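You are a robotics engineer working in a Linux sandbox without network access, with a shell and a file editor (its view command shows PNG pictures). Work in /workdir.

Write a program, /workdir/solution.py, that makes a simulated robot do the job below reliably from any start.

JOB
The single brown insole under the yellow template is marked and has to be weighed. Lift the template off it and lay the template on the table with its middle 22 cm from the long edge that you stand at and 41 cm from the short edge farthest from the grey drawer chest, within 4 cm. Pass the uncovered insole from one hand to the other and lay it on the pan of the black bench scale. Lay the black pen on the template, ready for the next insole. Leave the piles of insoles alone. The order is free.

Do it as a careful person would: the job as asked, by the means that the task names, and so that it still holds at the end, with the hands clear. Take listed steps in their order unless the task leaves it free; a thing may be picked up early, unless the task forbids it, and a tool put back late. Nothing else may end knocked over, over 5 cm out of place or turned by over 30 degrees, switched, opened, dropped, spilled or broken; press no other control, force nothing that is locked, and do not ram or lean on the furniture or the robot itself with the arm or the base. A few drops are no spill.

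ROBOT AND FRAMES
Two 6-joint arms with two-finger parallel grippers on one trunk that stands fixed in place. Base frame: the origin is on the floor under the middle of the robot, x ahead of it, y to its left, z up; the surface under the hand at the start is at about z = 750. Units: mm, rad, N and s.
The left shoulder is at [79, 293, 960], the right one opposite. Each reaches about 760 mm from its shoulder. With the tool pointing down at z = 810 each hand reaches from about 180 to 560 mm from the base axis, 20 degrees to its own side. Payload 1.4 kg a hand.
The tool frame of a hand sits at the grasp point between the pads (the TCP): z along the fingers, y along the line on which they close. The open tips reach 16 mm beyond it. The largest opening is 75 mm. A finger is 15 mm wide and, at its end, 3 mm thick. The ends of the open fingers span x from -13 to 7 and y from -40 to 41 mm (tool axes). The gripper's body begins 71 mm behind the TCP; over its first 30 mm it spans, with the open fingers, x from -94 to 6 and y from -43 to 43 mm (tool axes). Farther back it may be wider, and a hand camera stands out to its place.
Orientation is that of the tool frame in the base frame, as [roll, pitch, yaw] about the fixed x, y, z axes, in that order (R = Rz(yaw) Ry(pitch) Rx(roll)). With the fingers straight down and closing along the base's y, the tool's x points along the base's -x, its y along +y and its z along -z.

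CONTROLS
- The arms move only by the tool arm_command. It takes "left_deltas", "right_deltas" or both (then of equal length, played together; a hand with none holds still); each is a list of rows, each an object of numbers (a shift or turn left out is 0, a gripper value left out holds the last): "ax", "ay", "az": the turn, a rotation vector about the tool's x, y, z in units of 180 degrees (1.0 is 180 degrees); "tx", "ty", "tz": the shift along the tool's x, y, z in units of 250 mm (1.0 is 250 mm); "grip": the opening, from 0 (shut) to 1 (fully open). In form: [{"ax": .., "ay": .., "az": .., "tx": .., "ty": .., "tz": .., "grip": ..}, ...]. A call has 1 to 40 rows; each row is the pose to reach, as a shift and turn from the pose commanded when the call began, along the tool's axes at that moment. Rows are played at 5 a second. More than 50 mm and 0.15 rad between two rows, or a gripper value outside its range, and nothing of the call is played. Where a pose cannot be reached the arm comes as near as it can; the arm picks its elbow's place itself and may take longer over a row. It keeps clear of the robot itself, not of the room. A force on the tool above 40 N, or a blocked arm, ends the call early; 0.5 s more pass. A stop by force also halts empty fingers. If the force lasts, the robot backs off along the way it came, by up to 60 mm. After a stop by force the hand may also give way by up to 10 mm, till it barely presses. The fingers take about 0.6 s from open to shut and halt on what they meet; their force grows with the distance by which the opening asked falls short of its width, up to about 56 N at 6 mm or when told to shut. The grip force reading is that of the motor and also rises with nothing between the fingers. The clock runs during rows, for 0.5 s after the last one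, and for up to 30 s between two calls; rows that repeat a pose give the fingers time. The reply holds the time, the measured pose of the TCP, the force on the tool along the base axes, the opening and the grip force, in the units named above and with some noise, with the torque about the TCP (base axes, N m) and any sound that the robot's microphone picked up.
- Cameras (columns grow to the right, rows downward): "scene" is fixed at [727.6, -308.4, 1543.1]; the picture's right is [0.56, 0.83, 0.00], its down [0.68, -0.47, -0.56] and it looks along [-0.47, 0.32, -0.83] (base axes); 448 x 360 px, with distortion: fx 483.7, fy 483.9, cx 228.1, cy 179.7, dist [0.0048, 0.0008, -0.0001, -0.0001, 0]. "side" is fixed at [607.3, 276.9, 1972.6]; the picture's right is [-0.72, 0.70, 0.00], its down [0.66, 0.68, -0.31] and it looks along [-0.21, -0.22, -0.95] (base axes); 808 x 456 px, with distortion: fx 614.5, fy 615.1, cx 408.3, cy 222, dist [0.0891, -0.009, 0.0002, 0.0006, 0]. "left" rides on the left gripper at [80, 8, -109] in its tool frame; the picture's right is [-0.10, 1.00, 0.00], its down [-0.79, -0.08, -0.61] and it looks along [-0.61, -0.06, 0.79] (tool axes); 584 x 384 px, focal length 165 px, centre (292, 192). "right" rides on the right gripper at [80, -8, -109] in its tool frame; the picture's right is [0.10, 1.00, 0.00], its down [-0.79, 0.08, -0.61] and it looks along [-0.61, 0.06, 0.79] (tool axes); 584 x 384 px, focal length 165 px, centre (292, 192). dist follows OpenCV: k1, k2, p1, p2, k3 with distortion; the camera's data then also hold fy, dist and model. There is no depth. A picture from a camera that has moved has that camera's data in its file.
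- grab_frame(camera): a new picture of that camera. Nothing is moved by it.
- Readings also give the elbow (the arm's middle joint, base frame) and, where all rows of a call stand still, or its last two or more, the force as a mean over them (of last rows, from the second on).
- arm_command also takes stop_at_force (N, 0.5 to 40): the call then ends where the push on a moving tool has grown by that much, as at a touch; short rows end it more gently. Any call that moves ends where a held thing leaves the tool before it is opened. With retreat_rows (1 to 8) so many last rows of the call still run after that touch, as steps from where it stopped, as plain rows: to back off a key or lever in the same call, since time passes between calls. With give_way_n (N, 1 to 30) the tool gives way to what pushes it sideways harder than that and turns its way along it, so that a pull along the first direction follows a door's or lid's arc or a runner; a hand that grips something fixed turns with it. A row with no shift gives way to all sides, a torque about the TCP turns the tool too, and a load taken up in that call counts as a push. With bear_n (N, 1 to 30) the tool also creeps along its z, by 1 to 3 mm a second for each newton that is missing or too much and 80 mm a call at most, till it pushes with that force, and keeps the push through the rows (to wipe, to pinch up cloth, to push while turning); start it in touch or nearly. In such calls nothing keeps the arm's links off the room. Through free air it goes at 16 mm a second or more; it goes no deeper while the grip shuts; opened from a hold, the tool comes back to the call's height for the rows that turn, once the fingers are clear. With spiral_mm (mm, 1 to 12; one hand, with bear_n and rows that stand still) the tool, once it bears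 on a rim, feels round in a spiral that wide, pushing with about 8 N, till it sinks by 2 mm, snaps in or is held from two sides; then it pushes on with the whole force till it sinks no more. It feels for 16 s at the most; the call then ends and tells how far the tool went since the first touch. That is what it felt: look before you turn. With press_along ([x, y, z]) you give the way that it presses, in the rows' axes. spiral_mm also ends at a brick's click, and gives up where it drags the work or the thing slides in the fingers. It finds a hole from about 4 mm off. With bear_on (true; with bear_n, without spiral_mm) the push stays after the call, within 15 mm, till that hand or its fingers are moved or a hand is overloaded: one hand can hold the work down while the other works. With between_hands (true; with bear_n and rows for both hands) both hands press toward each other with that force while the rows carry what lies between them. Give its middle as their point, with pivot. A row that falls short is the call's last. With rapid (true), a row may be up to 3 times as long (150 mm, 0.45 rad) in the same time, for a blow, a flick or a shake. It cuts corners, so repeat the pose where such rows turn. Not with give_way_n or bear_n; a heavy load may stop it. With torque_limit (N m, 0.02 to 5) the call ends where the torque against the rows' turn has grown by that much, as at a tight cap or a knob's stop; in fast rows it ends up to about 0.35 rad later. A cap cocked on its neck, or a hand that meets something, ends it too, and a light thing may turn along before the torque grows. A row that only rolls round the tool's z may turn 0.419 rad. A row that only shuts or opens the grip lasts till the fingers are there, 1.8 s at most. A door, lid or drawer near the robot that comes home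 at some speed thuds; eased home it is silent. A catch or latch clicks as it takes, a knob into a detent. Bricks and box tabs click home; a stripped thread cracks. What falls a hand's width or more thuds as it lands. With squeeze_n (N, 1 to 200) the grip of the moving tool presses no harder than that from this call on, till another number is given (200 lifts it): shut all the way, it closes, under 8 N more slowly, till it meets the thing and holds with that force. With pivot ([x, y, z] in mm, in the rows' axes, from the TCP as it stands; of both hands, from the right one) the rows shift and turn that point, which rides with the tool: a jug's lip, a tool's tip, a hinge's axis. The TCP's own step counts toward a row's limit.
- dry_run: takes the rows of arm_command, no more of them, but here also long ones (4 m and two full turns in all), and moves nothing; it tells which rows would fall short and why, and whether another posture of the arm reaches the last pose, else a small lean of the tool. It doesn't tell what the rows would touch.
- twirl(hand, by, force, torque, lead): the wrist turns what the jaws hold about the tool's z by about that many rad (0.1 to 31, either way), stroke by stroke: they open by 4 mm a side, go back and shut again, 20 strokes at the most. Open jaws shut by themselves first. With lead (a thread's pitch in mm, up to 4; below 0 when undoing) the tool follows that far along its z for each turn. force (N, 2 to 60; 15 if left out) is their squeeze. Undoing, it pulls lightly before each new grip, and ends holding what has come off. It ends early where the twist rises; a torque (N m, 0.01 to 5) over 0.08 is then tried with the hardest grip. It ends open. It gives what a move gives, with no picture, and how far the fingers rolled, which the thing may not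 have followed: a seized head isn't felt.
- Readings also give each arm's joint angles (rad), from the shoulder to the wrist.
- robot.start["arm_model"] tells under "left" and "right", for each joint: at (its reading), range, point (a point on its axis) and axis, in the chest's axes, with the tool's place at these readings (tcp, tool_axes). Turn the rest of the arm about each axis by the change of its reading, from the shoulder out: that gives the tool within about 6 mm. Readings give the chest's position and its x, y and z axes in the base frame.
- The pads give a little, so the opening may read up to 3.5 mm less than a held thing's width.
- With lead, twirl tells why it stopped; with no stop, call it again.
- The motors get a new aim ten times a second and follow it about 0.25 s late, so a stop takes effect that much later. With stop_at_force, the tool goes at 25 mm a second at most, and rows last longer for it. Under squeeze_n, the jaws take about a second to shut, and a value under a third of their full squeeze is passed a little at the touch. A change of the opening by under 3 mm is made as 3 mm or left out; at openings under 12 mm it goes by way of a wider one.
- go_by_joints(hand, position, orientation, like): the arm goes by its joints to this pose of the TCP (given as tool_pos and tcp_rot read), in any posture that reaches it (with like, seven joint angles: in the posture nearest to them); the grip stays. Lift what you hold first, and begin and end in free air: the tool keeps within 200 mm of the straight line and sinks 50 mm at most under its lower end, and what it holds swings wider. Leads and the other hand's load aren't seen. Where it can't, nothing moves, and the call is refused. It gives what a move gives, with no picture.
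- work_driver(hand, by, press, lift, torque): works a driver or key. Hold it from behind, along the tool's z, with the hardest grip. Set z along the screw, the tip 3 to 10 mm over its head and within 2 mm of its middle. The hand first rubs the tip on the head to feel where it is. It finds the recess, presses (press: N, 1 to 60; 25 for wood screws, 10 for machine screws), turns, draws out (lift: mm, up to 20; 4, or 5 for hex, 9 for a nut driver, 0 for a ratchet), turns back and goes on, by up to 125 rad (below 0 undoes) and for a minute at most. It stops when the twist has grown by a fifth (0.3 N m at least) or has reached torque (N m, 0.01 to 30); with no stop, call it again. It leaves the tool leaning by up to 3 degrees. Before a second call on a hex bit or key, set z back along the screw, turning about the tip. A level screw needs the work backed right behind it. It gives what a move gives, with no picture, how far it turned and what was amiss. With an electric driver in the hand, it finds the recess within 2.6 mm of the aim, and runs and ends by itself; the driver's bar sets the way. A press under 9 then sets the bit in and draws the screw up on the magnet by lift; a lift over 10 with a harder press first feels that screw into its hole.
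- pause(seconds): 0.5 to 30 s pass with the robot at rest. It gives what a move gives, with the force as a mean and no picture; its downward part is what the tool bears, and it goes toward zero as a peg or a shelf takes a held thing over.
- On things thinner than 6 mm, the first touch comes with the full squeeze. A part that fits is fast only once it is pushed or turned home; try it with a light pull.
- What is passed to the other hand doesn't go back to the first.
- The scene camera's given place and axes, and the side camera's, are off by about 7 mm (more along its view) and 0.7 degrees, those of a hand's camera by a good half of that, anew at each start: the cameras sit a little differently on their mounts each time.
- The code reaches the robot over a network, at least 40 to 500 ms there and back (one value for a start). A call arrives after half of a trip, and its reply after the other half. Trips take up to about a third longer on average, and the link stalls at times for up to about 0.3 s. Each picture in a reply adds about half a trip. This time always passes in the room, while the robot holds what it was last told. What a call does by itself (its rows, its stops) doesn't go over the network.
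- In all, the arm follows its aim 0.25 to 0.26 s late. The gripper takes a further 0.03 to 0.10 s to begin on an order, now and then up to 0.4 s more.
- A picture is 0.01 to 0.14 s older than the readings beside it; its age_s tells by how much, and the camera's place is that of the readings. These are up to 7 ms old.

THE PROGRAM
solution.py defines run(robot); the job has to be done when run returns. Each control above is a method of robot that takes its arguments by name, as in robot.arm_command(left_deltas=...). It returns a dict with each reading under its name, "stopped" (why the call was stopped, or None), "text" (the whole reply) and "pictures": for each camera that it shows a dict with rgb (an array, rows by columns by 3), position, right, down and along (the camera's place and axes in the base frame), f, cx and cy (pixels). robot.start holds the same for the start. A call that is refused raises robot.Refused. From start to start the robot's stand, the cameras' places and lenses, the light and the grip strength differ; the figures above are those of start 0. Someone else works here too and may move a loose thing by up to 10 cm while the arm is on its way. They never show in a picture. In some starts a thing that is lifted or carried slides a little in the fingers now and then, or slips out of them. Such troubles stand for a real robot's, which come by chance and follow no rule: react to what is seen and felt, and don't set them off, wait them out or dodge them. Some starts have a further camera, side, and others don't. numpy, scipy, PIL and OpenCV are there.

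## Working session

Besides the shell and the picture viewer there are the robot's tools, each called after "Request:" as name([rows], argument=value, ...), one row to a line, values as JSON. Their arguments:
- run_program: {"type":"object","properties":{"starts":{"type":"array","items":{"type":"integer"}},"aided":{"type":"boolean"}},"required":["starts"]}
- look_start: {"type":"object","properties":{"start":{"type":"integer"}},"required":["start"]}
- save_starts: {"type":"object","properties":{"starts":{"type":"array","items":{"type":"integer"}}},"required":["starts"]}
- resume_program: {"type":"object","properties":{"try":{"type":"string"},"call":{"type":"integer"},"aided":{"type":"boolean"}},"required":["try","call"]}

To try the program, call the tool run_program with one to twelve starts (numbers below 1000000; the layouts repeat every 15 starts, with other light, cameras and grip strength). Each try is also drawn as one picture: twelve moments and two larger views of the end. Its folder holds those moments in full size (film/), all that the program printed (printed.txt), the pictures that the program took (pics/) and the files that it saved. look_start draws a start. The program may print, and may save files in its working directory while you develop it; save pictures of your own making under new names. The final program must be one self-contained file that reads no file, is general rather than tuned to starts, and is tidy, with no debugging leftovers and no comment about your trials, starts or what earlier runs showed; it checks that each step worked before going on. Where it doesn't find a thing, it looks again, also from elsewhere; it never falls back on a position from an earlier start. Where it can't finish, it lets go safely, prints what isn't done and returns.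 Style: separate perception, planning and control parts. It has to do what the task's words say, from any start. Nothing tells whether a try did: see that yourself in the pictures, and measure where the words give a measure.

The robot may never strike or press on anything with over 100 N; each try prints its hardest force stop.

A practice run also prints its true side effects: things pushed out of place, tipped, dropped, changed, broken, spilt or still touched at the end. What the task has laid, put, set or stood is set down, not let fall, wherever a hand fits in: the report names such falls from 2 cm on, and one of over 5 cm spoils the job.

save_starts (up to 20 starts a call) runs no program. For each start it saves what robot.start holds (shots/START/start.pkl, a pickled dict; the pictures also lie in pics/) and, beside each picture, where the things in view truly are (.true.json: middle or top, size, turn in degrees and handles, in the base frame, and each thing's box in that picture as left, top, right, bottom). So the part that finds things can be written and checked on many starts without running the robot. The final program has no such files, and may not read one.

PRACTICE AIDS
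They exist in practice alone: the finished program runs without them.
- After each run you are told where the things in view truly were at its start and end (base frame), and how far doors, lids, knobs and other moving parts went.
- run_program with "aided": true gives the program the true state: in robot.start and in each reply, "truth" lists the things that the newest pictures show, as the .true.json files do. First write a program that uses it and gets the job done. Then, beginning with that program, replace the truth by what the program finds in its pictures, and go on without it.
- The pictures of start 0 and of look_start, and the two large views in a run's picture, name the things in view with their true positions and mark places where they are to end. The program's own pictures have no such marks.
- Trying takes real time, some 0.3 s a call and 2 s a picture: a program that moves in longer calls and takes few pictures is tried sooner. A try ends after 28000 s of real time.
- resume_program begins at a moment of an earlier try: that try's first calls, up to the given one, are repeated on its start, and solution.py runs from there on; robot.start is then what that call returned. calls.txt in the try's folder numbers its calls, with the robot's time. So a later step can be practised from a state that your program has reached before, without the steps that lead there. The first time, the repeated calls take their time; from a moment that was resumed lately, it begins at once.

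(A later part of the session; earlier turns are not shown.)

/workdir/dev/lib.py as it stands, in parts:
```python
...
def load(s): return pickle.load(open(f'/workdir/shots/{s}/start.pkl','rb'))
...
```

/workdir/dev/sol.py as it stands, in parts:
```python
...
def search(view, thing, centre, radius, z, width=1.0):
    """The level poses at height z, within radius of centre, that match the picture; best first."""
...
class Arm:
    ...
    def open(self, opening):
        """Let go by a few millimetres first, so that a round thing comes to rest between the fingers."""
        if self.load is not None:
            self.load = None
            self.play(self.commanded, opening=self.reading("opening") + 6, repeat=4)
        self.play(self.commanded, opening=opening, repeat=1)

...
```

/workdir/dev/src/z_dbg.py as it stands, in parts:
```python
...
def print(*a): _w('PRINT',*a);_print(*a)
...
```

```bash
cd /workdir/dev; cat t35.py; cat > t45.py <<'E'
import sys,glob,re,pickle,numpy as np
# list held fits of the left-hand insole: candidates with swing, quality and the true tilt
for r in sys.argv[1:]:
  for d in sorted(glob.glob(f'/workdir/runs/{r}_start*')):
    L,P=pickle.load(open(d+'/log.pkl','rb'));T=open(d+'/trace.txt').read().split('\n')
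    fits=[]
    for l in T:
        m=re.search(r'fit (\d+) insole ([\d.]+) w([\d.]+) \[(.*?)\] \[(.*?)\]',l)
        if m: fits.append((int(m[1]),float(m[2]),[float(x) for x in m[5].split()],[float(x) for x in m[4].split()]))
        m=re.search(r' load insole \[(.*?)\] \[(.*?)\]',l)
        if m and fits:
            i=fits[-1][0];F=[f for f in fits if f[0]==i]
            if P[i][0]!='left': continue
            t=[x for x in (P[i][4] or []) if x['name']=='right insole']
            print(d[14:],i,'true tilt',t[0]['tilt'] if t else None,'foot',t[0]['foot_top_z'][0] if t else None,'kept',m[2].split()[1],'|',' '.join('%.2f@%.0f'%(f[1],f[2][1]+42) for f in F))
E
python3 t45.py 037 038 039 040 041 042
```

```text
import sys,glob,re,pickle,numpy as np
from vp import *
import sol
from multiprocessing import Pool
np.set_printoptions(precision=0,suppress=True)
num=lambda x,n=0:np.array(re.findall(r'\[([^\]]*)\]',x)[n].split(),float)
def do(d):
    L,P=pickle.load(open(d+'/log.pkl','rb'))
    T=[l for l in open(d+'/trace.txt').read().split('\n') if ' mv ' not in l];o=[]
    ih=None
    for i,l in enumerate(T):
        if '== seize' in l: ih=None
        if ' load ' in l:
            name=l.split()[2];x=num(l)[0]
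            n=int(T[i-1].split()[2]);v=getview(P,n);f=next(x for x in L if x[1]==n and x[2]==name);v.camera=f[3]
            if ih is None: ih=inv(v.tool)@f[4];first=True
            g={'template':TEMPLATE_GRIP,'pen':PEN_GRIP,'insole':HEEL_GRIP if x<-45 else TAKING_GRIP}[name]
            w=min(v.r[v.cam+'_opening']/g.soft_width,1) if g.soft_width else 1.
            now=fit_held(v.within(v.tool),TH[name],ih,w,g.y)
            oldq=max(x[6] for x in L if x[1]==n and x[2]==name);old=max((x for x in L if x[1]==n and x[2]==name),key=lambda x:x[6])
            dq=(now.quality if now else 0)-oldq
            ch=angle_between(now.pose,ih) if now else 0
            if now: ih=now.pose
            dev=angle_between(ih,inv(v.tool)@old[5])
            o.append((name+('H' if g is HEEL_GRIP else ''),now is not None,dq,ch,dev,'%s %d %s oldq %.2f new %.2f change %.0f dev %.0f tipz %.0f vs %.0f'%(d.split('/')[-1],n,name,oldq,dq+oldq,ch,dev,apply(inv(ih),TIP)[2],num(l)[2])))
    return o
ds=[d for r in sys.argv[1:] for d in sorted(glob.glob(f'/workdir/runs/{r}_start*'))]
with Pool(8) as p: R=sum(p.map(do,ds),[])
for k in('template','insoleH','insole','pen'):
    r=[x for x in R if x[0]==k];print(k,len(r),'none',sum(not x[1] for x in r),'dq %.3f'%np.median([x[2] for x in r]))
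    for x in r:
        if not x[1] or x[3]>5 or x[4]>5 and k!='insoleH': print('   ',x[5])
037_start0 21 true tilt 7 foot 759.0 kept -8. | 0.95@46
037_start0 22 true tilt 6 foot 770.0 kept -8. | 0.39@35 0.00@58 0.47@31
037_start1 23 true tilt 0 foot 787.0 kept 1.5 | 0.81@41
037_start1 24 true tilt 4 foot 775.0 kept 1.2 | 0.80@43
037_start1088 23 true tilt 1 foot 788.0 kept 2.4 | 0.75@40
037_start1088 24 true tilt 8 foot 759.0 kept 1.3 | 0.92@45
037_start1088 25 true tilt 5 foot 767.0 kept 1.2 | 0.85@43
037_start122 23 true tilt 1 foot 784.0 kept 2.7 | 0.82@39
037_start122 24 true tilt 7 foot 763.0 kept -1.9 | 0.93@47
037_start122 25 true tilt 3 foot 778.0 kept -2. | 0.88@42
037_start2 24 true tilt 0 foot 786.0 kept 2.7 | 0.78@39
037_start2 25 true tilt 4 foot 775.0 kept 2.5 | 0.83@42
037_start2 26 true tilt 6 foot 779.0 kept 4.1 | 0.74@40
037_start4 22 true tilt 0 foot 784.0 kept 1.1 | 0.95@40
037_start4 23 true tilt 3 foot 777.0 kept 1.1 | 0.95@41
038_start1002 22 true tilt 1 foot 782.0 kept 1.3 | 0.83@40
038_start1002 23 true tilt 3 foot 792.0 kept -0.4 | 0.83@44
038_start1003 22 true tilt 0 foot 784.0 kept -0.1 | 0.79@46
038_start1003 23 true tilt 7 foot 760.0 kept 0.5 | 0.95@46
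038_start1005 24 true tilt 0 foot 783.0 kept -0. | 0.87@40
038_start1005 25 true tilt 1 foot 785.0 kept 0.8 | 0.88@39
038_start1006 20 true tilt 0 foot 786.0 kept 1.3 | 0.76@40
038_start1006 21 true tilt 4 foot 771.0 kept -0.1 | 0.81@44
038_start1006 22 true tilt 3 foot 774.0 kept 1.1 | 0.66@42
038_start1006 23 true tilt 5 foot 776.0 kept 1.1 | 0.60@44 0.00@59 0.68@33
038_start1007 26 true tilt 1 foot 789.0 kept 6.5 | 0.79@34
038_start1007 27 true tilt 10 foot 751.0 kept -2.6 | 0.69@43 0.90@50
038_start1007 28 true tilt 1 foot 784.0 kept 3. | 0.67@36
038_start1007 29 true tilt 9 foot 752.0 kept -0.4 | 0.77@48
038_start1009 20 true tilt 0 foot 787.0 kept 1.9 | 0.76@39
038_start1009 21 true tilt 3 foot 778.0 kept 1.7 | 0.91@41
038_start1022 22 true tilt 0 foot 786.0 kept 2. | 0.83@39
038_start1022 23 true tilt 3 foot 778.0 kept 1.3 | 0.88@42
038_start1022 24 true tilt 2 foot 779.0 kept 1.1 | 0.93@42
038_start1037 23 true tilt 1 foot 782.0 kept 1.6 | 0.76@40
038_start1037 24 true tilt 3 foot 777.0 kept 1.5 | 0.82@42
038_start1037 25 true tilt 5 foot 777.0 kept 1.4 | 0.78@41
039_start2002 33 true tilt 0 foot 787.0 kept 0.6 | 0.79@1
039_start2002 40 true tilt 7 foot 782.0 kept -1.1 | 0.81@-1
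039_start2002 41 true tilt 7 foot 784.0 kept 0.5 | 0.64@0
039_start2002 49 true tilt 6 foot 783.0 kept -0.3 | 0.84@-0
039_start2002 50 true tilt 5 foot 788.0 kept -0.3 | 0.63@4 0.00@-18 0.56@7
039_start2003 30 true tilt 0 foot 788.0 kept 1.3 | 0.74@1
039_start2003 43 true tilt 0 foot 779.0 kept 1.5 | 0.60@2
039_start2003 44 true tilt 6 foot 763.0 kept 0.8 | 0.90@1
039_start2005 31 true tilt 0 foot 786.0 kept 0.7 | 0.73@1
039_start2005 32 true tilt 4 foot 775.0 kept 0.5 | 0.91@0
039_start2010 29 true tilt 0 foot 785.0 kept 1.8 | 0.73@2
039_start2010 30 true tilt 3 foot 778.0 kept 1.2 | 0.93@1
039_start2011 34 true tilt 0 foot 785.0 kept 1. | 0.76@1
039_start2012 32 true tilt 0 foot 783.0 kept -0.1 | 0.75@-0
039_start2012 39 true tilt 4 foot 783.0 kept -0.3 | 0.73@-0
039_start2012 40 true tilt 3 foot 789.0 kept -0.3 | 0.68@6 0.46@-4 0.47@7
040_start2011 29 true tilt 0 foot 785.0 kept 1.2 | 0.83@1 0.83@1
040_start2011 41 true tilt 5 foot 786.0 kept 0.9 | 0.74@1 0.74@1
040_start2011 42 true tilt 3 foot 793.0 kept 0.9 | 0.62@5 0.61@-0 0.00@-16 0.00@-16 0.43@10 0.13@15
040_start2011 50 true tilt 5 foot 789.0 kept 5.1 | 0.68@2 0.41@9 0.67@2 0.05@-13 0.14@21 0.12@21
040_start2011 51 true tilt 4 foot 792.0 kept 8.4 | 0.65@9 0.66@8
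040_start2011 52 true tilt 7 foot 773.0 kept 8.4 | 0.55@13 0.41@9 0.77@0 0.18@-4 0.46@14 0.10@26
040_start2012 32 true tilt 0 foot 783.0 kept 0. | 0.75@0 0.75@0
040_start2012 39 true tilt 4 foot 781.0 kept 0.2 | 0.69@0 0.68@0
040_start2012 40 true tilt 3 foot 791.0 kept 0.2 | 0.65@6 0.52@3 0.48@-3 0.00@-17 0.66@6 0.13@18
040_start2012 50 true tilt 3 foot 785.0 kept -0.9 | 0.70@-1 0.70@-1
040_start2012 51 true tilt 3 foot 790.0 kept -0.9 | 0.68@6 0.46@2 0.45@-2 0.00@-18 0.37@15 0.13@19
040_start2013 30 true tilt 0 foot 787.0 kept 1.6 | 0.82@2 0.81@2
040_start2013 31 true tilt 3 foot 775.0 kept 0.7 | 0.92@1 0.92@1
040_start2014 29 true tilt 0 foot 785.0 kept 0.8 | 0.69@2 0.73@1
040_start2014 30 true tilt 2 foot 783.0 kept 1.8 | 0.70@2 0.70@2
040_start2015 29 true tilt 3 foot 776.0 kept -1.9 | 0.81@-2 0.79@-2
040_start2015 36 true tilt 4 foot 783.0 kept -0.6 | 0.76@-1 0.76@-1
040_start2015 37 true tilt 4 foot 783.0 kept -0.6 | 0.68@4 0.68@4 0.00@-18 0.00@-18 0.46@12 0.46@12
040_start2016 31 true tilt 0 foot 784.0 kept -0.7 | 0.75@-1 0.75@-1
040_start2016 38 true tilt 4 foot 784.0 kept 2.2 | 0.80@2 0.79@2
040_start2016 39 true tilt 4 foot 785.0 kept 0.9 | 0.82@1 0.82@1
040_start2017 33 true tilt 0 foot 784.0 kept 0.9 | 0.82@1 0.82@1
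040_start2017 45 true tilt 12 foot 752.0 kept -1.9 | 0.66@-7 0.62@-6 0.68@-9 0.00@-19 0.17@17 0.16@17
040_start2017 46 true tilt 11 foot 749.0 kept -10.8 | 0.92@-11 0.20@-4
040_start2017 47 true tilt 14 foot 750.0 kept -10.8 | 0.55@-14 0.54@-14 0.00@-28 0.00@-28 0.29@2 0.26@2
040_start2018 34 true tilt 0 foot 786.0 kept 1.9 | 0.74@2 0.74@2
040_start2018 41 true tilt 4 foot 784.0 kept -0.5 | 0.75@-0 0.74@-0
040_start2018 42 true tilt 4 foot 788.0 kept 0.5 | 0.74@0 0.74@0
041_start2011 33 true tilt 0 foot 785.0 kept 0.6 | 0.82@0 0.82@0
041_start2011 40 true tilt 6 foot 783.0 kept 0.8 | 0.63@7 0.67@1
041_start2011 41 true tilt 7 foot 785.0 kept 1.1 | 0.67@7 0.70@1
041_start2011 42 true tilt 7 foot 781.0 kept 0.5 | 0.67@0 0.67@0
041_start2015 36 true tilt 0 foot 786.0 kept 2.4 | 0.73@2 0.73@2
041_start2015 37 true tilt 3 foot 782.0 kept 1.8 | 0.85@2 0.85@2
041_start2015 38 true tilt 4 foot 770.0 kept -1.4 | 0.93@-1 0.93@-1
041_start2015 39 true tilt 2 foot 787.0 kept -0.8 | 0.61@-1 0.61@-1
041_start2016 28 true tilt 0 foot 785.0 kept 0.4 | 0.66@0 0.67@0
041_start2016 29 true tilt 2 foot 780.0 kept -0.1 | 0.91@-0 0.91@-0
041_start2017 32 true tilt 0 foot 787.0 kept 0.9 | 0.74@1 0.75@1
041_start2017 39 true tilt 0 foot 787.0 kept 2.1 | 0.79@2 0.78@2
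041_start2017 40 true tilt 4 foot 768.0 kept 0.7 | 0.95@1 0.95@1
041_start2017 41 true tilt 7 foot 761.0 kept -2.8 | 0.89@-3 0.89@-3
041_start2017 42 true tilt 5 foot 773.0 kept -2.8 | 0.65@-7 0.65@-7 0.64@-7 0.00@-20 0.30@8 0.13@11
042_start0 21 true tilt 1 foot 784.0 kept 2.1 | 0.72@2 0.71@2
042_start0 22 true tilt 3 foot 791.0 kept 1.3 | 0.85@1 0.85@1
042_start1003 24 true tilt 0 foot 787.0 kept 2.5 | 0.74@2 0.74@2
042_start1003 25 true tilt 7 foot 795.0 kept 1.5 | 0.89@2 0.89@2
042_start1003 26 true tilt 5 foot 798.0 kept 1.2 | 0.84@1 0.84@1
042_start1006 24 true tilt 0 foot 786.0 kept 1.4 | 0.78@1 0.78@1
042_start1006 25 true tilt 4 foot 796.0 kept 0.3 | 0.71@0 0.71@0
042_start1006 26 true tilt 2 foot 800.0 kept 1.2 | 0.59@1 0.61@1
042_start1007 28 true tilt 0 foot 787.0 kept 1.7 | 0.73@2 0.73@2
042_start1007 29 true tilt 16 foot 750.0 kept -10.5 | 0.19@10 0.13@4 0.85@-10 0.82@-10
042_start1007 30 true tilt 7 foot 793.0 kept -10.5 | 0.58@-5 0.54@-11 0.00@-28 0.00@-28 0.17@-2 0.11@7
042_start1007 31 true tilt 7 foot 792.0 kept -10.5 | 0.59@-7 0.56@-11 0.00@-28 0.00@-28 0.07@13 0.10@10
042_start1088 23 true tilt 1 foot 782.0 kept 0.7 | 0.63@1 0.63@1
042_start1088 24 true tilt 5 foot 797.0 kept 0.6 | 0.83@1 0.82@1
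042_start1088 25 true tilt 5 foot 795.0 kept 0.5 | 0.76@0 0.75@0
042_start2013 22 true tilt 0 foot 784.0 kept 1.9 | 0.79@2 0.79@2
042_start2013 23 true tilt 4 foot 796.0 kept 0.6 | 0.91@1 0.91@1
```

```bash
cd /workdir/dev/src && wc -l *.py && cat a_head.py
```

```text
   96 a_head.py
  542 b_perc.py
   10 build.py
  246 c_plan.py
  176 d_ctrl.py
  420 e_job.py
    5 ed.py
   19 x_drop.py
    4 x_noside.py
   21 x_oor.py
   10 x_slide.py
   19 x_swing.py
   29 x_under.py
   46 z_dbg.py
 1643 total
"""Uncover the marked insole, pass it from hand to hand onto the scale, and lay the pen on the template.

Lengths are in mm. A pose is a 4 x 4 matrix, in the base frame unless said otherwise. Headings,
yaws and tilts are in degrees, rotation vectors in rad.
"""
from contextlib import suppress
from copy import copy
from dataclasses import dataclass, replace
from itertools import product
from typing import Callable

import cv2
import numpy as np
from numpy.linalg import inv, norm
from scipy.spatial.transform import Rotation

TABLE_Z = 750.0
FROM_LONG_EDGE = 220.0      # where the template's middle belongs
FROM_SHORT_EDGE = 410.0
PAN_Z = TABLE_Z + 18.0
PAN_OFFSET = 18.0           # from the scale's middle to the pan's, away from the display
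TIP = np.array([6.0, 0.0, 16.0])    # the fingers' lowest corner when they lean, in the tool frame


class Setback(Exception):
    """A step did not work; it may be tried again."""


class OutOfReach(Setback):
    """No arm gets to the pose."""


# ======================================================================================
# Geometry
# ======================================================================================

def rot(vector):
    return cv2.Rodrigues(np.asarray(vector, float))[0]


def rotvec(matrix):
    return Rotation.from_matrix(matrix).as_rotvec()


def pose(position=(0, 0, 0), rotation=np.eye(3)):
    result = np.eye(4)
    result[:3, :3], result[:3, 3] = rotation, position
    return result


def flat_pose(xy, z, yaw):
    return pose([xy[0], xy[1], z], rot([0, 0, np.radians(yaw)]))


def raised(frame, height):
    return pose([0, 0, height]) @ frame


def pivoted(tool, turn):
    """A tool's pose after a turn about its fingertips, in its own axes; +y stands it up."""
    return tool @ pose(TIP) @ pose(rotation=rot(turn)) @ pose(-TIP)


def apply(frame, points):
    return np.asarray(points) @ frame[:3, :3].T + frame[:3, 3]


def direction(yaw):
    return np.array([np.cos(np.radians(yaw)), np.sin(np.radians(yaw))])


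def bearing(vector):
    return np.degrees(np.arctan2(vector[1], vector[0]))


def yaw_of(frame):
    return bearing(frame[:2, 0])


def levelled(frame):
    return flat_pose(frame[:2, 3], frame[2, 3], yaw_of(frame))


def angle_between(one, other):
    return np.degrees(norm(rotvec(one[:3, :3] @ other[:3, :3].T)))


def distance(one, other):
    return norm(one[:3, 3] - other[:3, 3])


def apart(one, other):
    """Horizontal distance between two poses."""
    return norm(one[:2, 3] - other[:2, 3])
```

```bash
cd /workdir/dev/src && cat b_perc.py
```

```text
# ======================================================================================
# Perception: pictures and colours
# ======================================================================================

def sample(image, pixels):
    pixels = pixels.astype(np.float32)
    return cv2.remap(image, pixels[..., 0], pixels[..., 1], cv2.INTER_LINEAR,
                     borderMode=cv2.BORDER_REPLICATE)


def balanced(rgb):
    """The picture without its colour cast and at a set exposure, taking the steel table for pale grey."""
    rgb = rgb.astype(np.float32)
    pixels = cv2.blur(rgb, (3, 3))[::3, ::3].reshape(-1, 3) + 1
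    pale = pixels[pixels.min(1) >= np.percentile(pixels.min(1), 70)]
    tints, cast = pale / pale.mean(1, keepdims=True), np.ones(3)
    for tolerance in (0.3, 0.15, 0.08, 0.05):
        alike = (norm(tints - cast, axis=1) < tolerance) & (pale.max(1) < 250)
        if alike.sum() > 20:
            cast = np.median(tints[alike], axis=0)
    gain = np.clip(150 / np.median(pale), 0.75, 1.5)
    return (gain * np.where(rgb.min(-1, keepdims=True) > 250, rgb, rgb / cast)).astype(np.float32)


class View:
    """A picture with its camera's pose and lens; `free` marks the pixels that show the room."""

    def __init__(self, picture):
        self.rgb = balanced(picture["rgb"])
        axes = np.array([picture["right"], picture["down"], picture["along"]]).T
        self.camera = pose(picture["position"], Rotation.from_matrix(axes).as_matrix())
        self.focal = np.array([picture["f"], picture.get("fy", picture["f"])])
        self.centre = np.array([picture["cx"], picture["cy"]]) - 0.5
        self.radial = picture.get("dist", (0.0, 0.0))[:2]
        self.free = np.zeros(self.rgb.shape[:2], np.float32)
        self.free[3:-3, 3:-3] = 1

    def within(self, frame):
        """The same view, with `frame` in the place of the base frame."""
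        other = copy(self)
        other.camera = inv(frame) @ self.camera
        return other

    def project(self, points, frame=np.eye(4)):
        """Pixels of points given in `frame`; those behind the camera fall outside the picture."""
        local = apply(inv(self.camera) @ frame, points)
        ray = local[..., :2] / np.maximum(local[..., 2:], 1e-3)
        square = np.minimum((ray * ray).sum(-1, keepdims=True), 1.5)
        ray = ray * (1 + self.radial[0] * square + self.radial[1] * square ** 2)
        return np.clip(ray * self.focal + self.centre, -3000, 3000)

    def from_above(self, centre, half, z, step):
        """A square of the plane at height z as seen from above (columns along x, rows along y):
        its colours, which of them are in view, and the points they belong to."""
        offsets = step * np.arange(-int(half / step), int(half / step) + 1)
        xy = np.stack(np.meshgrid(centre[0] + offsets, centre[1] + offsets), -1)
        pixels = self.project(np.dstack([xy, np.full(xy.shape[:2], z)]))
        return sample(self.rgb, pixels), sample(self.free, pixels) > 0.5, xy


def disc(size):
    return cv2.getStructuringElement(cv2.MORPH_ELLIPSE, (size, size))


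def yellowness(rgb):
    r, g, b = np.moveaxis(rgb, -1, 0)
    return np.clip(((g - b) - 0.75 * (r - g)) / (r + g + b + 150) / 0.12, 0, 1.2)


def warmth(rgb):
    return np.clip((rgb[..., 0] - rgb[..., 2]) / (rgb[..., 0] + rgb[..., 2] + 60) / 0.2, 0, 1.2)


def redness(rgb):
    """High on the floor and on cardboard, low on all that lies on the table."""
    red, green = np.moveaxis(cv2.blur(rgb, (3, 3)), -1, 0)[:2]
    return np.clip(((red - green) / (red + green + 10) - 0.135) / 0.05, 0, 1)


def brownness(rgb):
    return warmth(rgb) * np.clip(1.3 - 1.6 * yellowness(rgb), 0, 1)


def brown_patch(rgb):
    return np.minimum(1.6 * brownness(rgb), 1) * (1 - redness(rgb))


def darkness(rgb):
    return -np.log(rgb.max(-1) + 20)


def black_patch(rgb):
    """Colourless and much darker than the table near by."""
    shade = rgb.max(-1)
    near = cv2.blur(cv2.dilate(cv2.medianBlur(shade, 5), disc(15)), (9, 9))
    return np.clip((0.85 - shade / np.maximum(near, 90)) / 0.4, 0, 1) * (1 - np.minimum(2 * warmth(rgb), 1))


def black_streak(rgb):
    """Thin, dark, and with table or template on both sides."""
    shade = rgb.max(-1)
    level = cv2.morphologyEx(shade, cv2.MORPH_CLOSE, disc(13))
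    ground = cv2.medianBlur(np.clip(rgb, 0, 255).astype(np.uint8), 15).astype(np.float32)
    contrast = np.clip((1 - shade / (level + 1)) / 0.5, 0, 1)
    return contrast * np.clip((ground.max(-1) - 55) / 30, 0, 1) * np.clip(1.5 - 3 * brownness(ground), 0, 1)


# ======================================================================================
# Perception: the things' shapes
# ======================================================================================

class Outline:
    """A flat thing, as counter-clockwise rings of corners in its own frame. A corner is
    (x, y, top z, bottom z), with a fifth number where its bottom stands out in y."""

    SPACING = 4.0

    def __init__(self, *rings):
        rings = [np.array([(*corner, 0)[:5] for corner in ring], float) for ring in rings]
        self.tops = [ring[:, :3] for ring in rings]
        self.bottoms = [np.c_[ring[:, 0], ring[:, 1] + ring[:, 4], ring[:, 3]] for ring in rings]
        self.radius = max(norm(top[:, :2], axis=1).max() for top in self.tops)
        samples = []
        for top, bottom in zip(self.tops, self.bottoms):
            for this in range(len(top)):
                side = top[this] - top[this - 1]
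                count = round(norm(side[:2]) / self.SPACING)
                for back in (np.arange(count) + 0.5) / max(count, 1):
                    samples.append((top[this] - back * side,
                                    bottom[this] - back * (bottom[this] - bottom[this - 1]),
                                    side / norm(side)))
        self.upper, self.lower, self.tangent = np.moveaxis(np.array(samples), 1, 0)

    def silhouette(self, view, frame):
        """The rim as the view shows it: points, their pixels, outward normals and weights."""
        eye = apply(inv(frame), view.camera[:3, 3])
        flank_seen = (np.cross(self.tangent, self.upper - self.lower) * (eye - self.upper)).sum(1) > 0
        points = np.where(flank_seen[:, None], self.lower, self.upper)
        pixels = view.project(points, frame)
        along = view.project(points + self.tangent, frame) - pixels
        length = norm(along, axis=1) + 1e-9
        normals = np.c_[-along[:, 1], along[:, 0]] / length[:, None]
        body = np.zeros(view.free.shape, np.uint8)
        for top, bottom in zip(self.tops, self.bottoms):
            a, b = (np.round(16 * view.project(ring, frame)).astype(np.int32) for ring in (top, bottom))
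            cv2.fillPoly(body, [a], 255, shift=4)
            for flank in np.stack([a, np.roll(a, -1, 0), np.roll(b, -1, 0), b], 1):
                cv2.fillConvexPoly(body, flank, 255, shift=4)
        seen = (sample(view.free, pixels[None])[0] > 0.5) & (sample(body, (pixels + 2 * normals)[None])[0] < 128)
        return points[seen], pixels[seen], normals[seen], np.minimum(length[seen] * self.SPACING / 3, 1)

    def kernel(self, yaw, step, band, solid, width):
        """A filter that weighs the inside (all of it if solid, else a band) against a band outside."""
        half = int((self.radius + band) / step) + 2
        mask = np.zeros((2 * half + 1, 2 * half + 1), np.uint8)
        for top in self.tops:
            corners = apply(flat_pose((0, 0), 0, yaw), top * [1, width, 1])[:, :2] / step + half
            cv2.fillPoly(mask, [np.round(16 * corners).astype(np.int32)], 1, shift=4)
        brush = disc(2 * round(band / step) + 1)
        inside = mask if solid else mask - cv2.erode(mask, brush)
        outside = cv2.dilate(mask, brush) - mask
        return (inside / inside.sum() - outside / outside.sum()).astype(np.float32)


def rounded_rectangle(length, width, radius):
    return [(*(np.sign(direction(45 + quarter)) * [length / 2 - radius, width / 2 - radius]
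               + radius * direction(quarter + part)), 0, 0)
            for quarter in (0, 90, 180, 270) for part in (0, 30, 60, 90)]


def rod(*sections):
    """The ring of a round bar along x, from its (x, radius) sections."""
    def half(sections, sign):
        x, radius = sections[-1]
        return [(x, sign * radius, 0.1, -0.1) for x, radius in sections] + [(x, 0, radius, -radius)]

    return half(sections, -1) + half(sections[::-1], 1)


@dataclass(frozen=True, eq=False)
class Thing:
    name: str
    outline: Outline
    rest: float                 # height of its origin over what it lies on
    patch: Callable             # 1 on the thing and 0 round it, in a view from above
    rim: Callable               # falls off at its rim, in any picture
    band: float = 10.0
    solid: bool = True
    slender: bool = False       # too thin for a picture to tell how it leans
    least_match: float = 0.4    # of a search, to be worth a closer look
    least_fit: float = 0.7      # of a fit, to be believed


# The template and the insole have their x from heel to toe, the pen from tip to button.
TEMPLATE = Thing("template", Outline([
@@TPL@@
]), rest=8.0, patch=lambda rgb: np.minimum(1.5 * yellowness(rgb), 1), rim=yellowness)

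INSOLE = Thing("insole", Outline([
@@INS@@
]), rest=6.0, patch=brown_patch, rim=brownness, least_fit=0.65)

UNCOVERED = replace(INSOLE, rim=warmth)     # the insole's rim while the template lies on it
HELD_INSOLE = replace(INSOLE, least_match=0.3, least_fit=0.55)     # squashed, and partly hidden
INSOLE_UNDER_TEMPLATE = pose([6, 7, -4])
TEMPLATE_ON_INSOLE = pose([0, 0, 9], rot([np.radians(2.5), 0, 0]))      # over the table
TEMPLATE_ON_TABLE = 6.0

PEN = Thing("pen", Outline(     # its black parts: cone and grip, core, button
    rod((-71.5, 1.3), (-56, 4.5), (-50, 5), (-22, 5)), rod((30, 3), (55.5, 3)), rod((64, 4.3), (74, 4.3)),
), rest=5.0, patch=black_streak, rim=darkness, band=8.0, slender=True, least_match=0.3, least_fit=0.55)

SCALE_SIZE = np.array([220.0, 170.0])
SCALE = Thing("scale", Outline(rounded_rectangle(*SCALE_SIZE, 20)), rest=PAN_Z - TABLE_Z,
              patch=black_patch, rim=darkness, solid=False, least_match=0.25, least_fit=0.45)
DISPLAY = [(x, y, 0) for x in range(-90, -64, 4) for y in range(-26, 27, 4)]    # on the scale


# ======================================================================================
# Perception: finding and fitting
# ======================================================================================

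REACHES = (14, 10, 6, 4, 3, 2, 2)       # pixels within which a fit seeks edges, round by round
WIDE_REACHES = (16, 12, 10, 8, 6, 4, 3, 2, 2)
NARROW_REACHES = (5, 4, 3, 2, 2)
GOOD_FIT = 0.6                          # of a thing whose place is roughly known
SURE_FIT = 0.82


@dataclass
class Sighting:
    pose: np.ndarray
    quality: float              # 0 to 1
    width: float = 1.0          # under 1 where a grip squashes the thing


def search(view, thing, centre, radius, z, width=1.0):
    """The level poses at height z, within radius of centre, that match the picture; best first."""
    step = 2.0
    colours, seen, xy = view.from_above(centre, radius + thing.outline.radius + 2 * thing.band, z, step)
    evidence = ((thing.patch(colours) - 0.5 * (not thing.slender)) * seen).astype(np.float32)
    scores, yaws = 0.0, 0
    for yaw in range(0, 180, 3):
        kernel = thing.outline.kernel(yaw, step, thing.band, thing.solid, width)
        for turn, turned_kernel in ((0, kernel), (180, kernel[::-1, ::-1].copy())):
            match = cv2.matchTemplate(evidence, turned_kernel, cv2.TM_CCORR)
            scores, yaws = np.maximum(scores, match), np.where(match > scores, yaw + turn, yaws)
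    border = len(kernel) // 2
    xy = xy[border:-border, border:-border]
    scores[norm(xy - centre, axis=2) > radius] = 0
    found = []
    while len(found) < 3 and scores.max() > thing.least_match:
        peak = np.unravel_index(scores.argmax(), scores.shape)
        found.append(Sighting(flat_pose(xy[peak], z, yaws[peak]), scores[peak], width))
        scores[norm(xy - xy[peak], axis=2) < 50] = 0
    return found


def find_steps(feature, pixels, normals, reach):
    """How far along each normal the feature falls off most, and by how much."""
    offsets = np.arange(-reach - 2, reach + 2.01, 0.5)
    profiles = sample(feature, pixels[:, None] + offsets[None, :, None] * normals[:, None])
    step_filter = np.array([0.5, 1, 1, 0.6, 0, -0.6, -1, -1, -0.5]) / 3.1
    fall = np.lib.stride_tricks.sliding_window_view(profiles, 9, axis=1) @ step_filter
    offsets = offsets[4:-4]
    peak = np.clip(np.argmax(fall * (1 - 0.3 * (offsets / reach) ** 2), 1), 1, len(offsets) - 2)
    before, top, after = (fall[np.arange(len(fall)), peak + k] for k in (-1, 0, 1))
    between = np.clip(0.5 * (before - after) / np.minimum(before - 2 * top + after, -1e-6), -1, 1)
    return offsets[peak] + 0.5 * between, top


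def adjust(misfit, values, spread, weights, softness):
    """One robust least-squares step on `values`, which are expected within `spread` of zero."""
    now = misfit(values)
    slopes = np.array([(misfit(values + 1e-3 * nudge) - now) / 1e-3 for nudge in np.diag(spread)]).T
    weights = weights / (softness ** 2 + now ** 2)
    normal = slopes.T @ (slopes * weights[:, None]) + np.eye(len(values))
    return values - spread * np.linalg.solve(normal, slopes.T @ (weights * now) + values / spread)


def nudged(frame, values):
    return pose(frame[:3, 3] + values[:3], rot(values[3:6]) @ frame[:3, :3])


def fit(view, thing, guess, width=1.0, reaches=REACHES, held=False):
    """The full pose near `guess` that lays the thing's rim on the edges in the picture.
    A `held` thing is fitted in the tool frame, and can only slide and swing between the pads."""
    feature = thing.rim(view.rgb)
    lean = 0.03 if thing.slender else 0.15
    leeway = (8, 2, 8, 0.015, lean, 0.015) if held else (50, 50, 20, lean, lean, 0.5)
    spread = np.array([*leeway, 0.02 if width < 1 else 1e-4])
    values = np.zeros(7)

    def frame(v):
        return nudged(guess, v) @ np.diag([1, width + v[6], 1, 1])

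    for reach in reaches:
        points, pixels, normals, weights = thing.outline.silhouette(view, frame(values))
        if len(points) < 12:
            return Sighting(guess, 0.0, width)
        grain = np.maximum(0.7 * view.focal[0] / norm(apply(frame(values), points) - view.camera[:3, 3], axis=1), 1)
        offsets, falls = find_steps(feature, pixels, normals * grain[:, None], reach)
        edges, clear = pixels + normals * (grain * offsets)[:, None], falls > 0.25

        def misfit(v):
            return ((view.project(points, frame(v)) - edges) * normals).sum(1) / grain

        for _ in range(4):
            values = adjust(misfit, values, spread, weights * clear, max(0.6, reach / 3))
    agreed = clear & (abs(misfit(values)) < 1.2)
    quality = weights @ agreed / max(weights.sum(), 0.2 * len(thing.outline.upper))
    return Sighting(nudged(guess, values), quality, width + values[6])


def identify(view, thing, expected, z, known=None, radius=160.0, width=1.0):
    """The thing in a hand's view, at about height z and near its expected pose, or None.
    Where it is `known` to have been last, it may be half hidden."""
    guesses = [match.pose for match in search(view, thing, expected[:2, 3], radius, z, width)]
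    too_high = 45 if thing.slender else 24      # the top of a pile is higher than that
    half_hidden = None
    for guess in guesses + [expected]:
        found = fit(view, thing, guess, width, WIDE_REACHES)
        if not -30 < found.pose[2, 3] - z < too_high:
            continue
        if found.quality > thing.least_fit:
            return found
        if found.quality > 0.47 and known is not None and apart(found.pose, known) < 20:
            half_hidden = half_hidden or found
    return half_hidden


def refit(view, thing, last, width=1.0, held=False):
    """The best fit near the last pose. A wide reach may catch on things behind, so a narrow one is
    tried as well; a slender thing may have one end propped up."""
    fits = [fit(view, thing, last, width, reaches, held) for reaches in (REACHES, NARROW_REACHES)]
    if thing.slender and not held and max(one.quality for one in fits) < 0.7:
        fits += [fit(view, thing, last @ pose([0, 0, 9], rot([0, pitch, 0]))) for pitch in (0.12, -0.12)]
    return max(fits, key=lambda one: one.quality)


def fit_held(view, thing, last, width, grip_y):
    """A held thing in the tool frame, where it was last or swung about the fingertips, or None.
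    It takes a sure fit to believe that it has swung."""
    for swing in (0, 0.3, -0.3):
        now = refit(view, thing, pivoted(np.eye(4), (0, swing, 0)) @ last, width, held=True)
        between_fingers = abs(apply(inv(now.pose), TIP)[1] - grip_y * width) < 6
        if between_fingers and now.quality > (GOOD_FIT if angle_between(now.pose, last) < 3.5 else SURE_FIT):
            return now
    return None


def uprighting(view, up):
    """The turn about a view's camera that makes the direction `up` vertical."""
    eye = view.camera[:3, 3]
    return pose(eye) @ pose(rotation=rot(np.cross(up, [0, 0, 1]))) @ pose(-eye)


def level_by(view, template):
    """Turn a hand's view about its camera until the table under the sighted template lies level,
    and return the height at which the table then lies."""
    grounds = [template @ pose([0, 0, -TEMPLATE_ON_TABLE])]
    insole = fit(view, UNCOVERED, template @ INSOLE_UNDER_TEMPLATE)
    if insole.quality > GOOD_FIT:
        grounds = [template @ inv(TEMPLATE_ON_INSOLE), insole.pose @ pose([0, 0, -INSOLE.rest])]
    turn = uprighting(view, np.mean([ground[:3, 2] for ground in grounds], axis=0))
    view.camera = turn @ view.camera
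    return np.mean([(turn @ ground)[2, 3] for ground in grounds])


def pan_of(view, scale):
    """The pan's pose, with its x pointing away from the scale's pale green display."""
    def green(frame):
        return np.mean(sample(view.rgb, view.project(DISPLAY, frame)[None])[0] @ [-0.5, 1, -0.5])

    ends = (scale, scale @ flat_pose((0, 0), 0, 180))
    return levelled(max(ends, key=green) @ pose([PAN_OFFSET, 0, 0]))


def share_taken(view, taken, points, frame):
    """How many of these points, given in `frame`, the view shows in front of a marked pixel."""
    return sample(taken * view.free, view.project(points, frame)[None]).mean()


def fuller_side(plus, minus):
    """+1 or -1 for the side whose room is clearly more taken than the other's, else 0."""
    return np.sign(plus - minus) if max(plus, minus) > max(0.1, 2 * min(plus, minus)) else 0


def cramped_finger(view, tool, opening):
    """The side, along the tool's y, where a finger has no room beside the insole: at its tip for
    the template or the scale, higher up for a pile."""
    low = (black_patch(view.rgb) > 0.6) | (yellowness(view.rgb) > 0.6)
    high = brown_patch(view.rgb) > 0.5

    def share(taken, side, lowest, highest):
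        flank = np.array([(6 - rise * across, side * (opening / 2 + 8 + 0.29 * rise), 16 - rise)
                          for rise in range(0, 61, 3) for across in np.linspace(0, 1, 6)])
        heights = apply(tool, flank)[:, 2] - apply(tool, flank[0])[2]
        return share_taken(view, taken, flank[(lowest <= heights) & (heights <= highest)], tool)

    return fuller_side(*(max(share(low, side, -1, 12), share(high, side, 30, 44)) for side in (1, -1)))


def overhung_side(view, insole):
    """The side, along the insole's y, where a leaning pile reaches to it or over it."""
    piles = brown_patch(view.rgb) > 0.5
    lanes = ([(x, 52 * side, 30) for x in range(-100, 101, 5)] for side in (1, -1))
    return fuller_side(*(share_taken(view, piles, lane, insole) for lane in lanes))


# ======================================================================================
# Perception: the table's edges
# ======================================================================================

@dataclass
class Edge:
    normal: np.ndarray          # points onto the table
    point: np.ndarray           # middle of the stretch that was seen
    length: float

    def depth(self, xy):
        """How far inside the edge a point lies."""
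        return (np.asarray(xy) - self.point) @ self.normal


def table_rim(view, z=TABLE_Z):
    """Points where the steel top ends against the floor, with their inward directions."""
    colours, seen, xy = view.from_above((450, 100), 650, z, 2.0)
    smooth = cv2.blur(colours, (3, 3))
    outside = cv2.morphologyEx(((redness(colours) > 0.5) & seen).astype(np.uint8), cv2.MORPH_OPEN, disc(3))
    grey = (smooth.min(-1) > 60) & (warmth(smooth) < 0.35) & seen
    top = cv2.morphologyEx(grey.astype(np.uint8), cv2.MORPH_OPEN, disc(3))
    rim = (top > cv2.erode(top, disc(3))) & (cv2.dilate(outside, disc(11)) > 0)
    slope = cv2.GaussianBlur(top.astype(np.float32), (0, 0), 3)
    inward = np.dstack(np.gradient(slope)[::-1])[rim]
    return xy[rim], inward / (norm(inward, axis=1, keepdims=True) + 1e-9)


def straight_edge(points, inward, yaws):
    """The longest straight stretch of rim whose inward direction has one of these yaws."""
    best = np.zeros((0, 2)), None
    for normal in map(direction, yaws):
        facing = points[inward @ normal > 0.9]
        if len(facing) > len(best[0]):
            depth = np.sort(facing @ normal)
            start = depth[np.argmax(np.searchsorted(depth, depth + 5) - np.arange(len(depth)))]
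            on_line = facing[abs(facing @ normal - start - 2.5) <= 2.5]
            if len(on_line) > len(best[0]):
                best = on_line, normal
    on_line, rough = best
    if len(on_line) < 25:
        return None
    normal = np.linalg.svd(on_line - on_line.mean(0), full_matrices=False)[2][1]
    return Edge(normal * np.sign(normal @ rough), on_line.mean(0), 2.0 * len(on_line) / abs(rough).max())


def long_edge(rim):
    """The edge that the robot stands at."""
    edge = straight_edge(*rim, np.arange(-80, 81, 1.0))
    return edge if edge and edge.length > 150 and -450 < edge.depth((0, 0)) < 0 else None


def short_edge(rim, front, inner):
    """The edge at the robot's left, beyond the point `inner`; the drawer chest stands at the
    table's other end."""
    points, inward = rim
    yaw = bearing(front.normal) - 90
    plausible = (front.depth(points) > 15) & ((inner - points) @ direction(yaw) > 60)
    edge = straight_edge(points[plausible], inward[plausible], yaw + np.arange(-6, 6.1, 1.0))
    return edge if edge and edge.length > 90 else None


# ======================================================================================
# Perception: the hand cameras
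# ======================================================================================

# A finger's outline as its camera sees it, in the tool frame, with y from the finger's pad.
FINGER = np.array([(-31.3, 0.6, -17.5), (-5.1, -0.2, 13.9), (6.4, 0.7, 15.4), (4.8, 2.8, 18.6),
                   (5.5, 7.7, -11.5), (6.6, 21.1, -46.3)])
FINGER_SAMPLES = (12, 3, 1, 6, 12)
FINGER_ROOT = np.array([(6, 35, -71), (-60, 0, -60)])
GRIPPER_BODY = np.array(list(product((-94, 6), (-52, 52), (-66, -130))), float)


def nominal_mount(side):
    """The pose of a hand's camera in its tool frame, as the robot reckons with it."""
    sign = 1 if side == "left" else -1
    axes = [[-0.0975 * sign, -0.7869, -0.6093], [0.9952, -0.0771 * sign, -0.0596 * sign],
            [0, -0.6122, 0.7907]]
    return pose([80.2, 7.85 * sign, -109.2], Rotation.from_matrix(axes).as_matrix())


def both_fingers(corners, opening):
    return [(corners + [0, opening / 2, 0]) * [1, sign, 1] for sign in (1, -1)]


def mask_gripper(view, tool, opening):
    """Take the pixels that the hand itself covers out of the view."""
    parts = both_fingers(np.vstack([FINGER, FINGER_ROOT]), opening) + [GRIPPER_BODY]
    covered = np.zeros(view.free.shape, np.uint8)
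    for part in parts:
        pixels = np.round(view.project(part, tool)).astype(np.int32)
        cv2.fillPoly(covered, [cv2.convexHull(pixels) if part is GRIPPER_BODY else pixels], 1)
    view.free[cv2.dilate(covered, disc(5)) > 0] = 0


def fit_mount(view, nominal, opening):
    """Where the camera really sits on the hand, from the fingers' outline in its picture."""
    points, tangents = [], []
    for sign, corners in zip((1, -1), both_fingers(FINGER, opening)):
        for a, b, count in zip(corners, corners[1:], FINGER_SAMPLES):
            points += [a + (b - a) * (k + 0.5) / count for k in range(count)]
            tangents += [sign * (b - a) / norm(b - a)] * count
    points, tangents = np.array(points), np.array(tangents)

    def outline(values):
        tool = view.camera @ inv(nudged(nominal, values))
        pixels = view.project(points, tool)
        along = view.project(points + 0.3 * tangents, tool) - pixels
        return pixels, np.c_[along[:, 1], -along[:, 0]] / norm(along, axis=1, keepdims=True)

    feature = darkness(view.rgb)
    smooth = cv2.GaussianBlur(feature, (0, 0), 1)
    shifts = np.array(list(product(range(-14, 15), repeat=2)), float)[:, None]
    mm_per_pixel = norm(nominal[:3, 3]) / view.focal[0]
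    trials = []
    for forward in range(-15, 16, 3):
        pixels, normals = outline(np.r_[nominal[:3, 2] * forward, 0, 0, 0])
        falls = sample(smooth, pixels - 1.5 * normals + shifts) - sample(smooth, pixels + 1.5 * normals + shifts)
        scores = np.clip(falls, -0.1, 0.3).mean(1)
        trials.append((scores.max(), *(-mm_per_pixel * shifts[scores.argmax(), 0]), forward))
    values = np.r_[nominal[:3, :3] @ max(trials)[1:], 0, 0, 0]
    spread = np.array([5, 5, 5, 0.003, 0.003, 0.003])
    for reach in (4, 3, 2, 2):
        pixels, normals = outline(values)
        offsets, falls = find_steps(feature, pixels, normals, reach)
        edges = pixels + normals * offsets[:, None]
        values = adjust(lambda v: ((outline(v)[0] - edges) * normals).sum(1), values, spread,
                        2.5 * (falls > 0.15), 0.7)
    return Sighting(nudged(nominal, values), np.mean((abs(offsets) < 0.8) & (falls > 0.15)))
```

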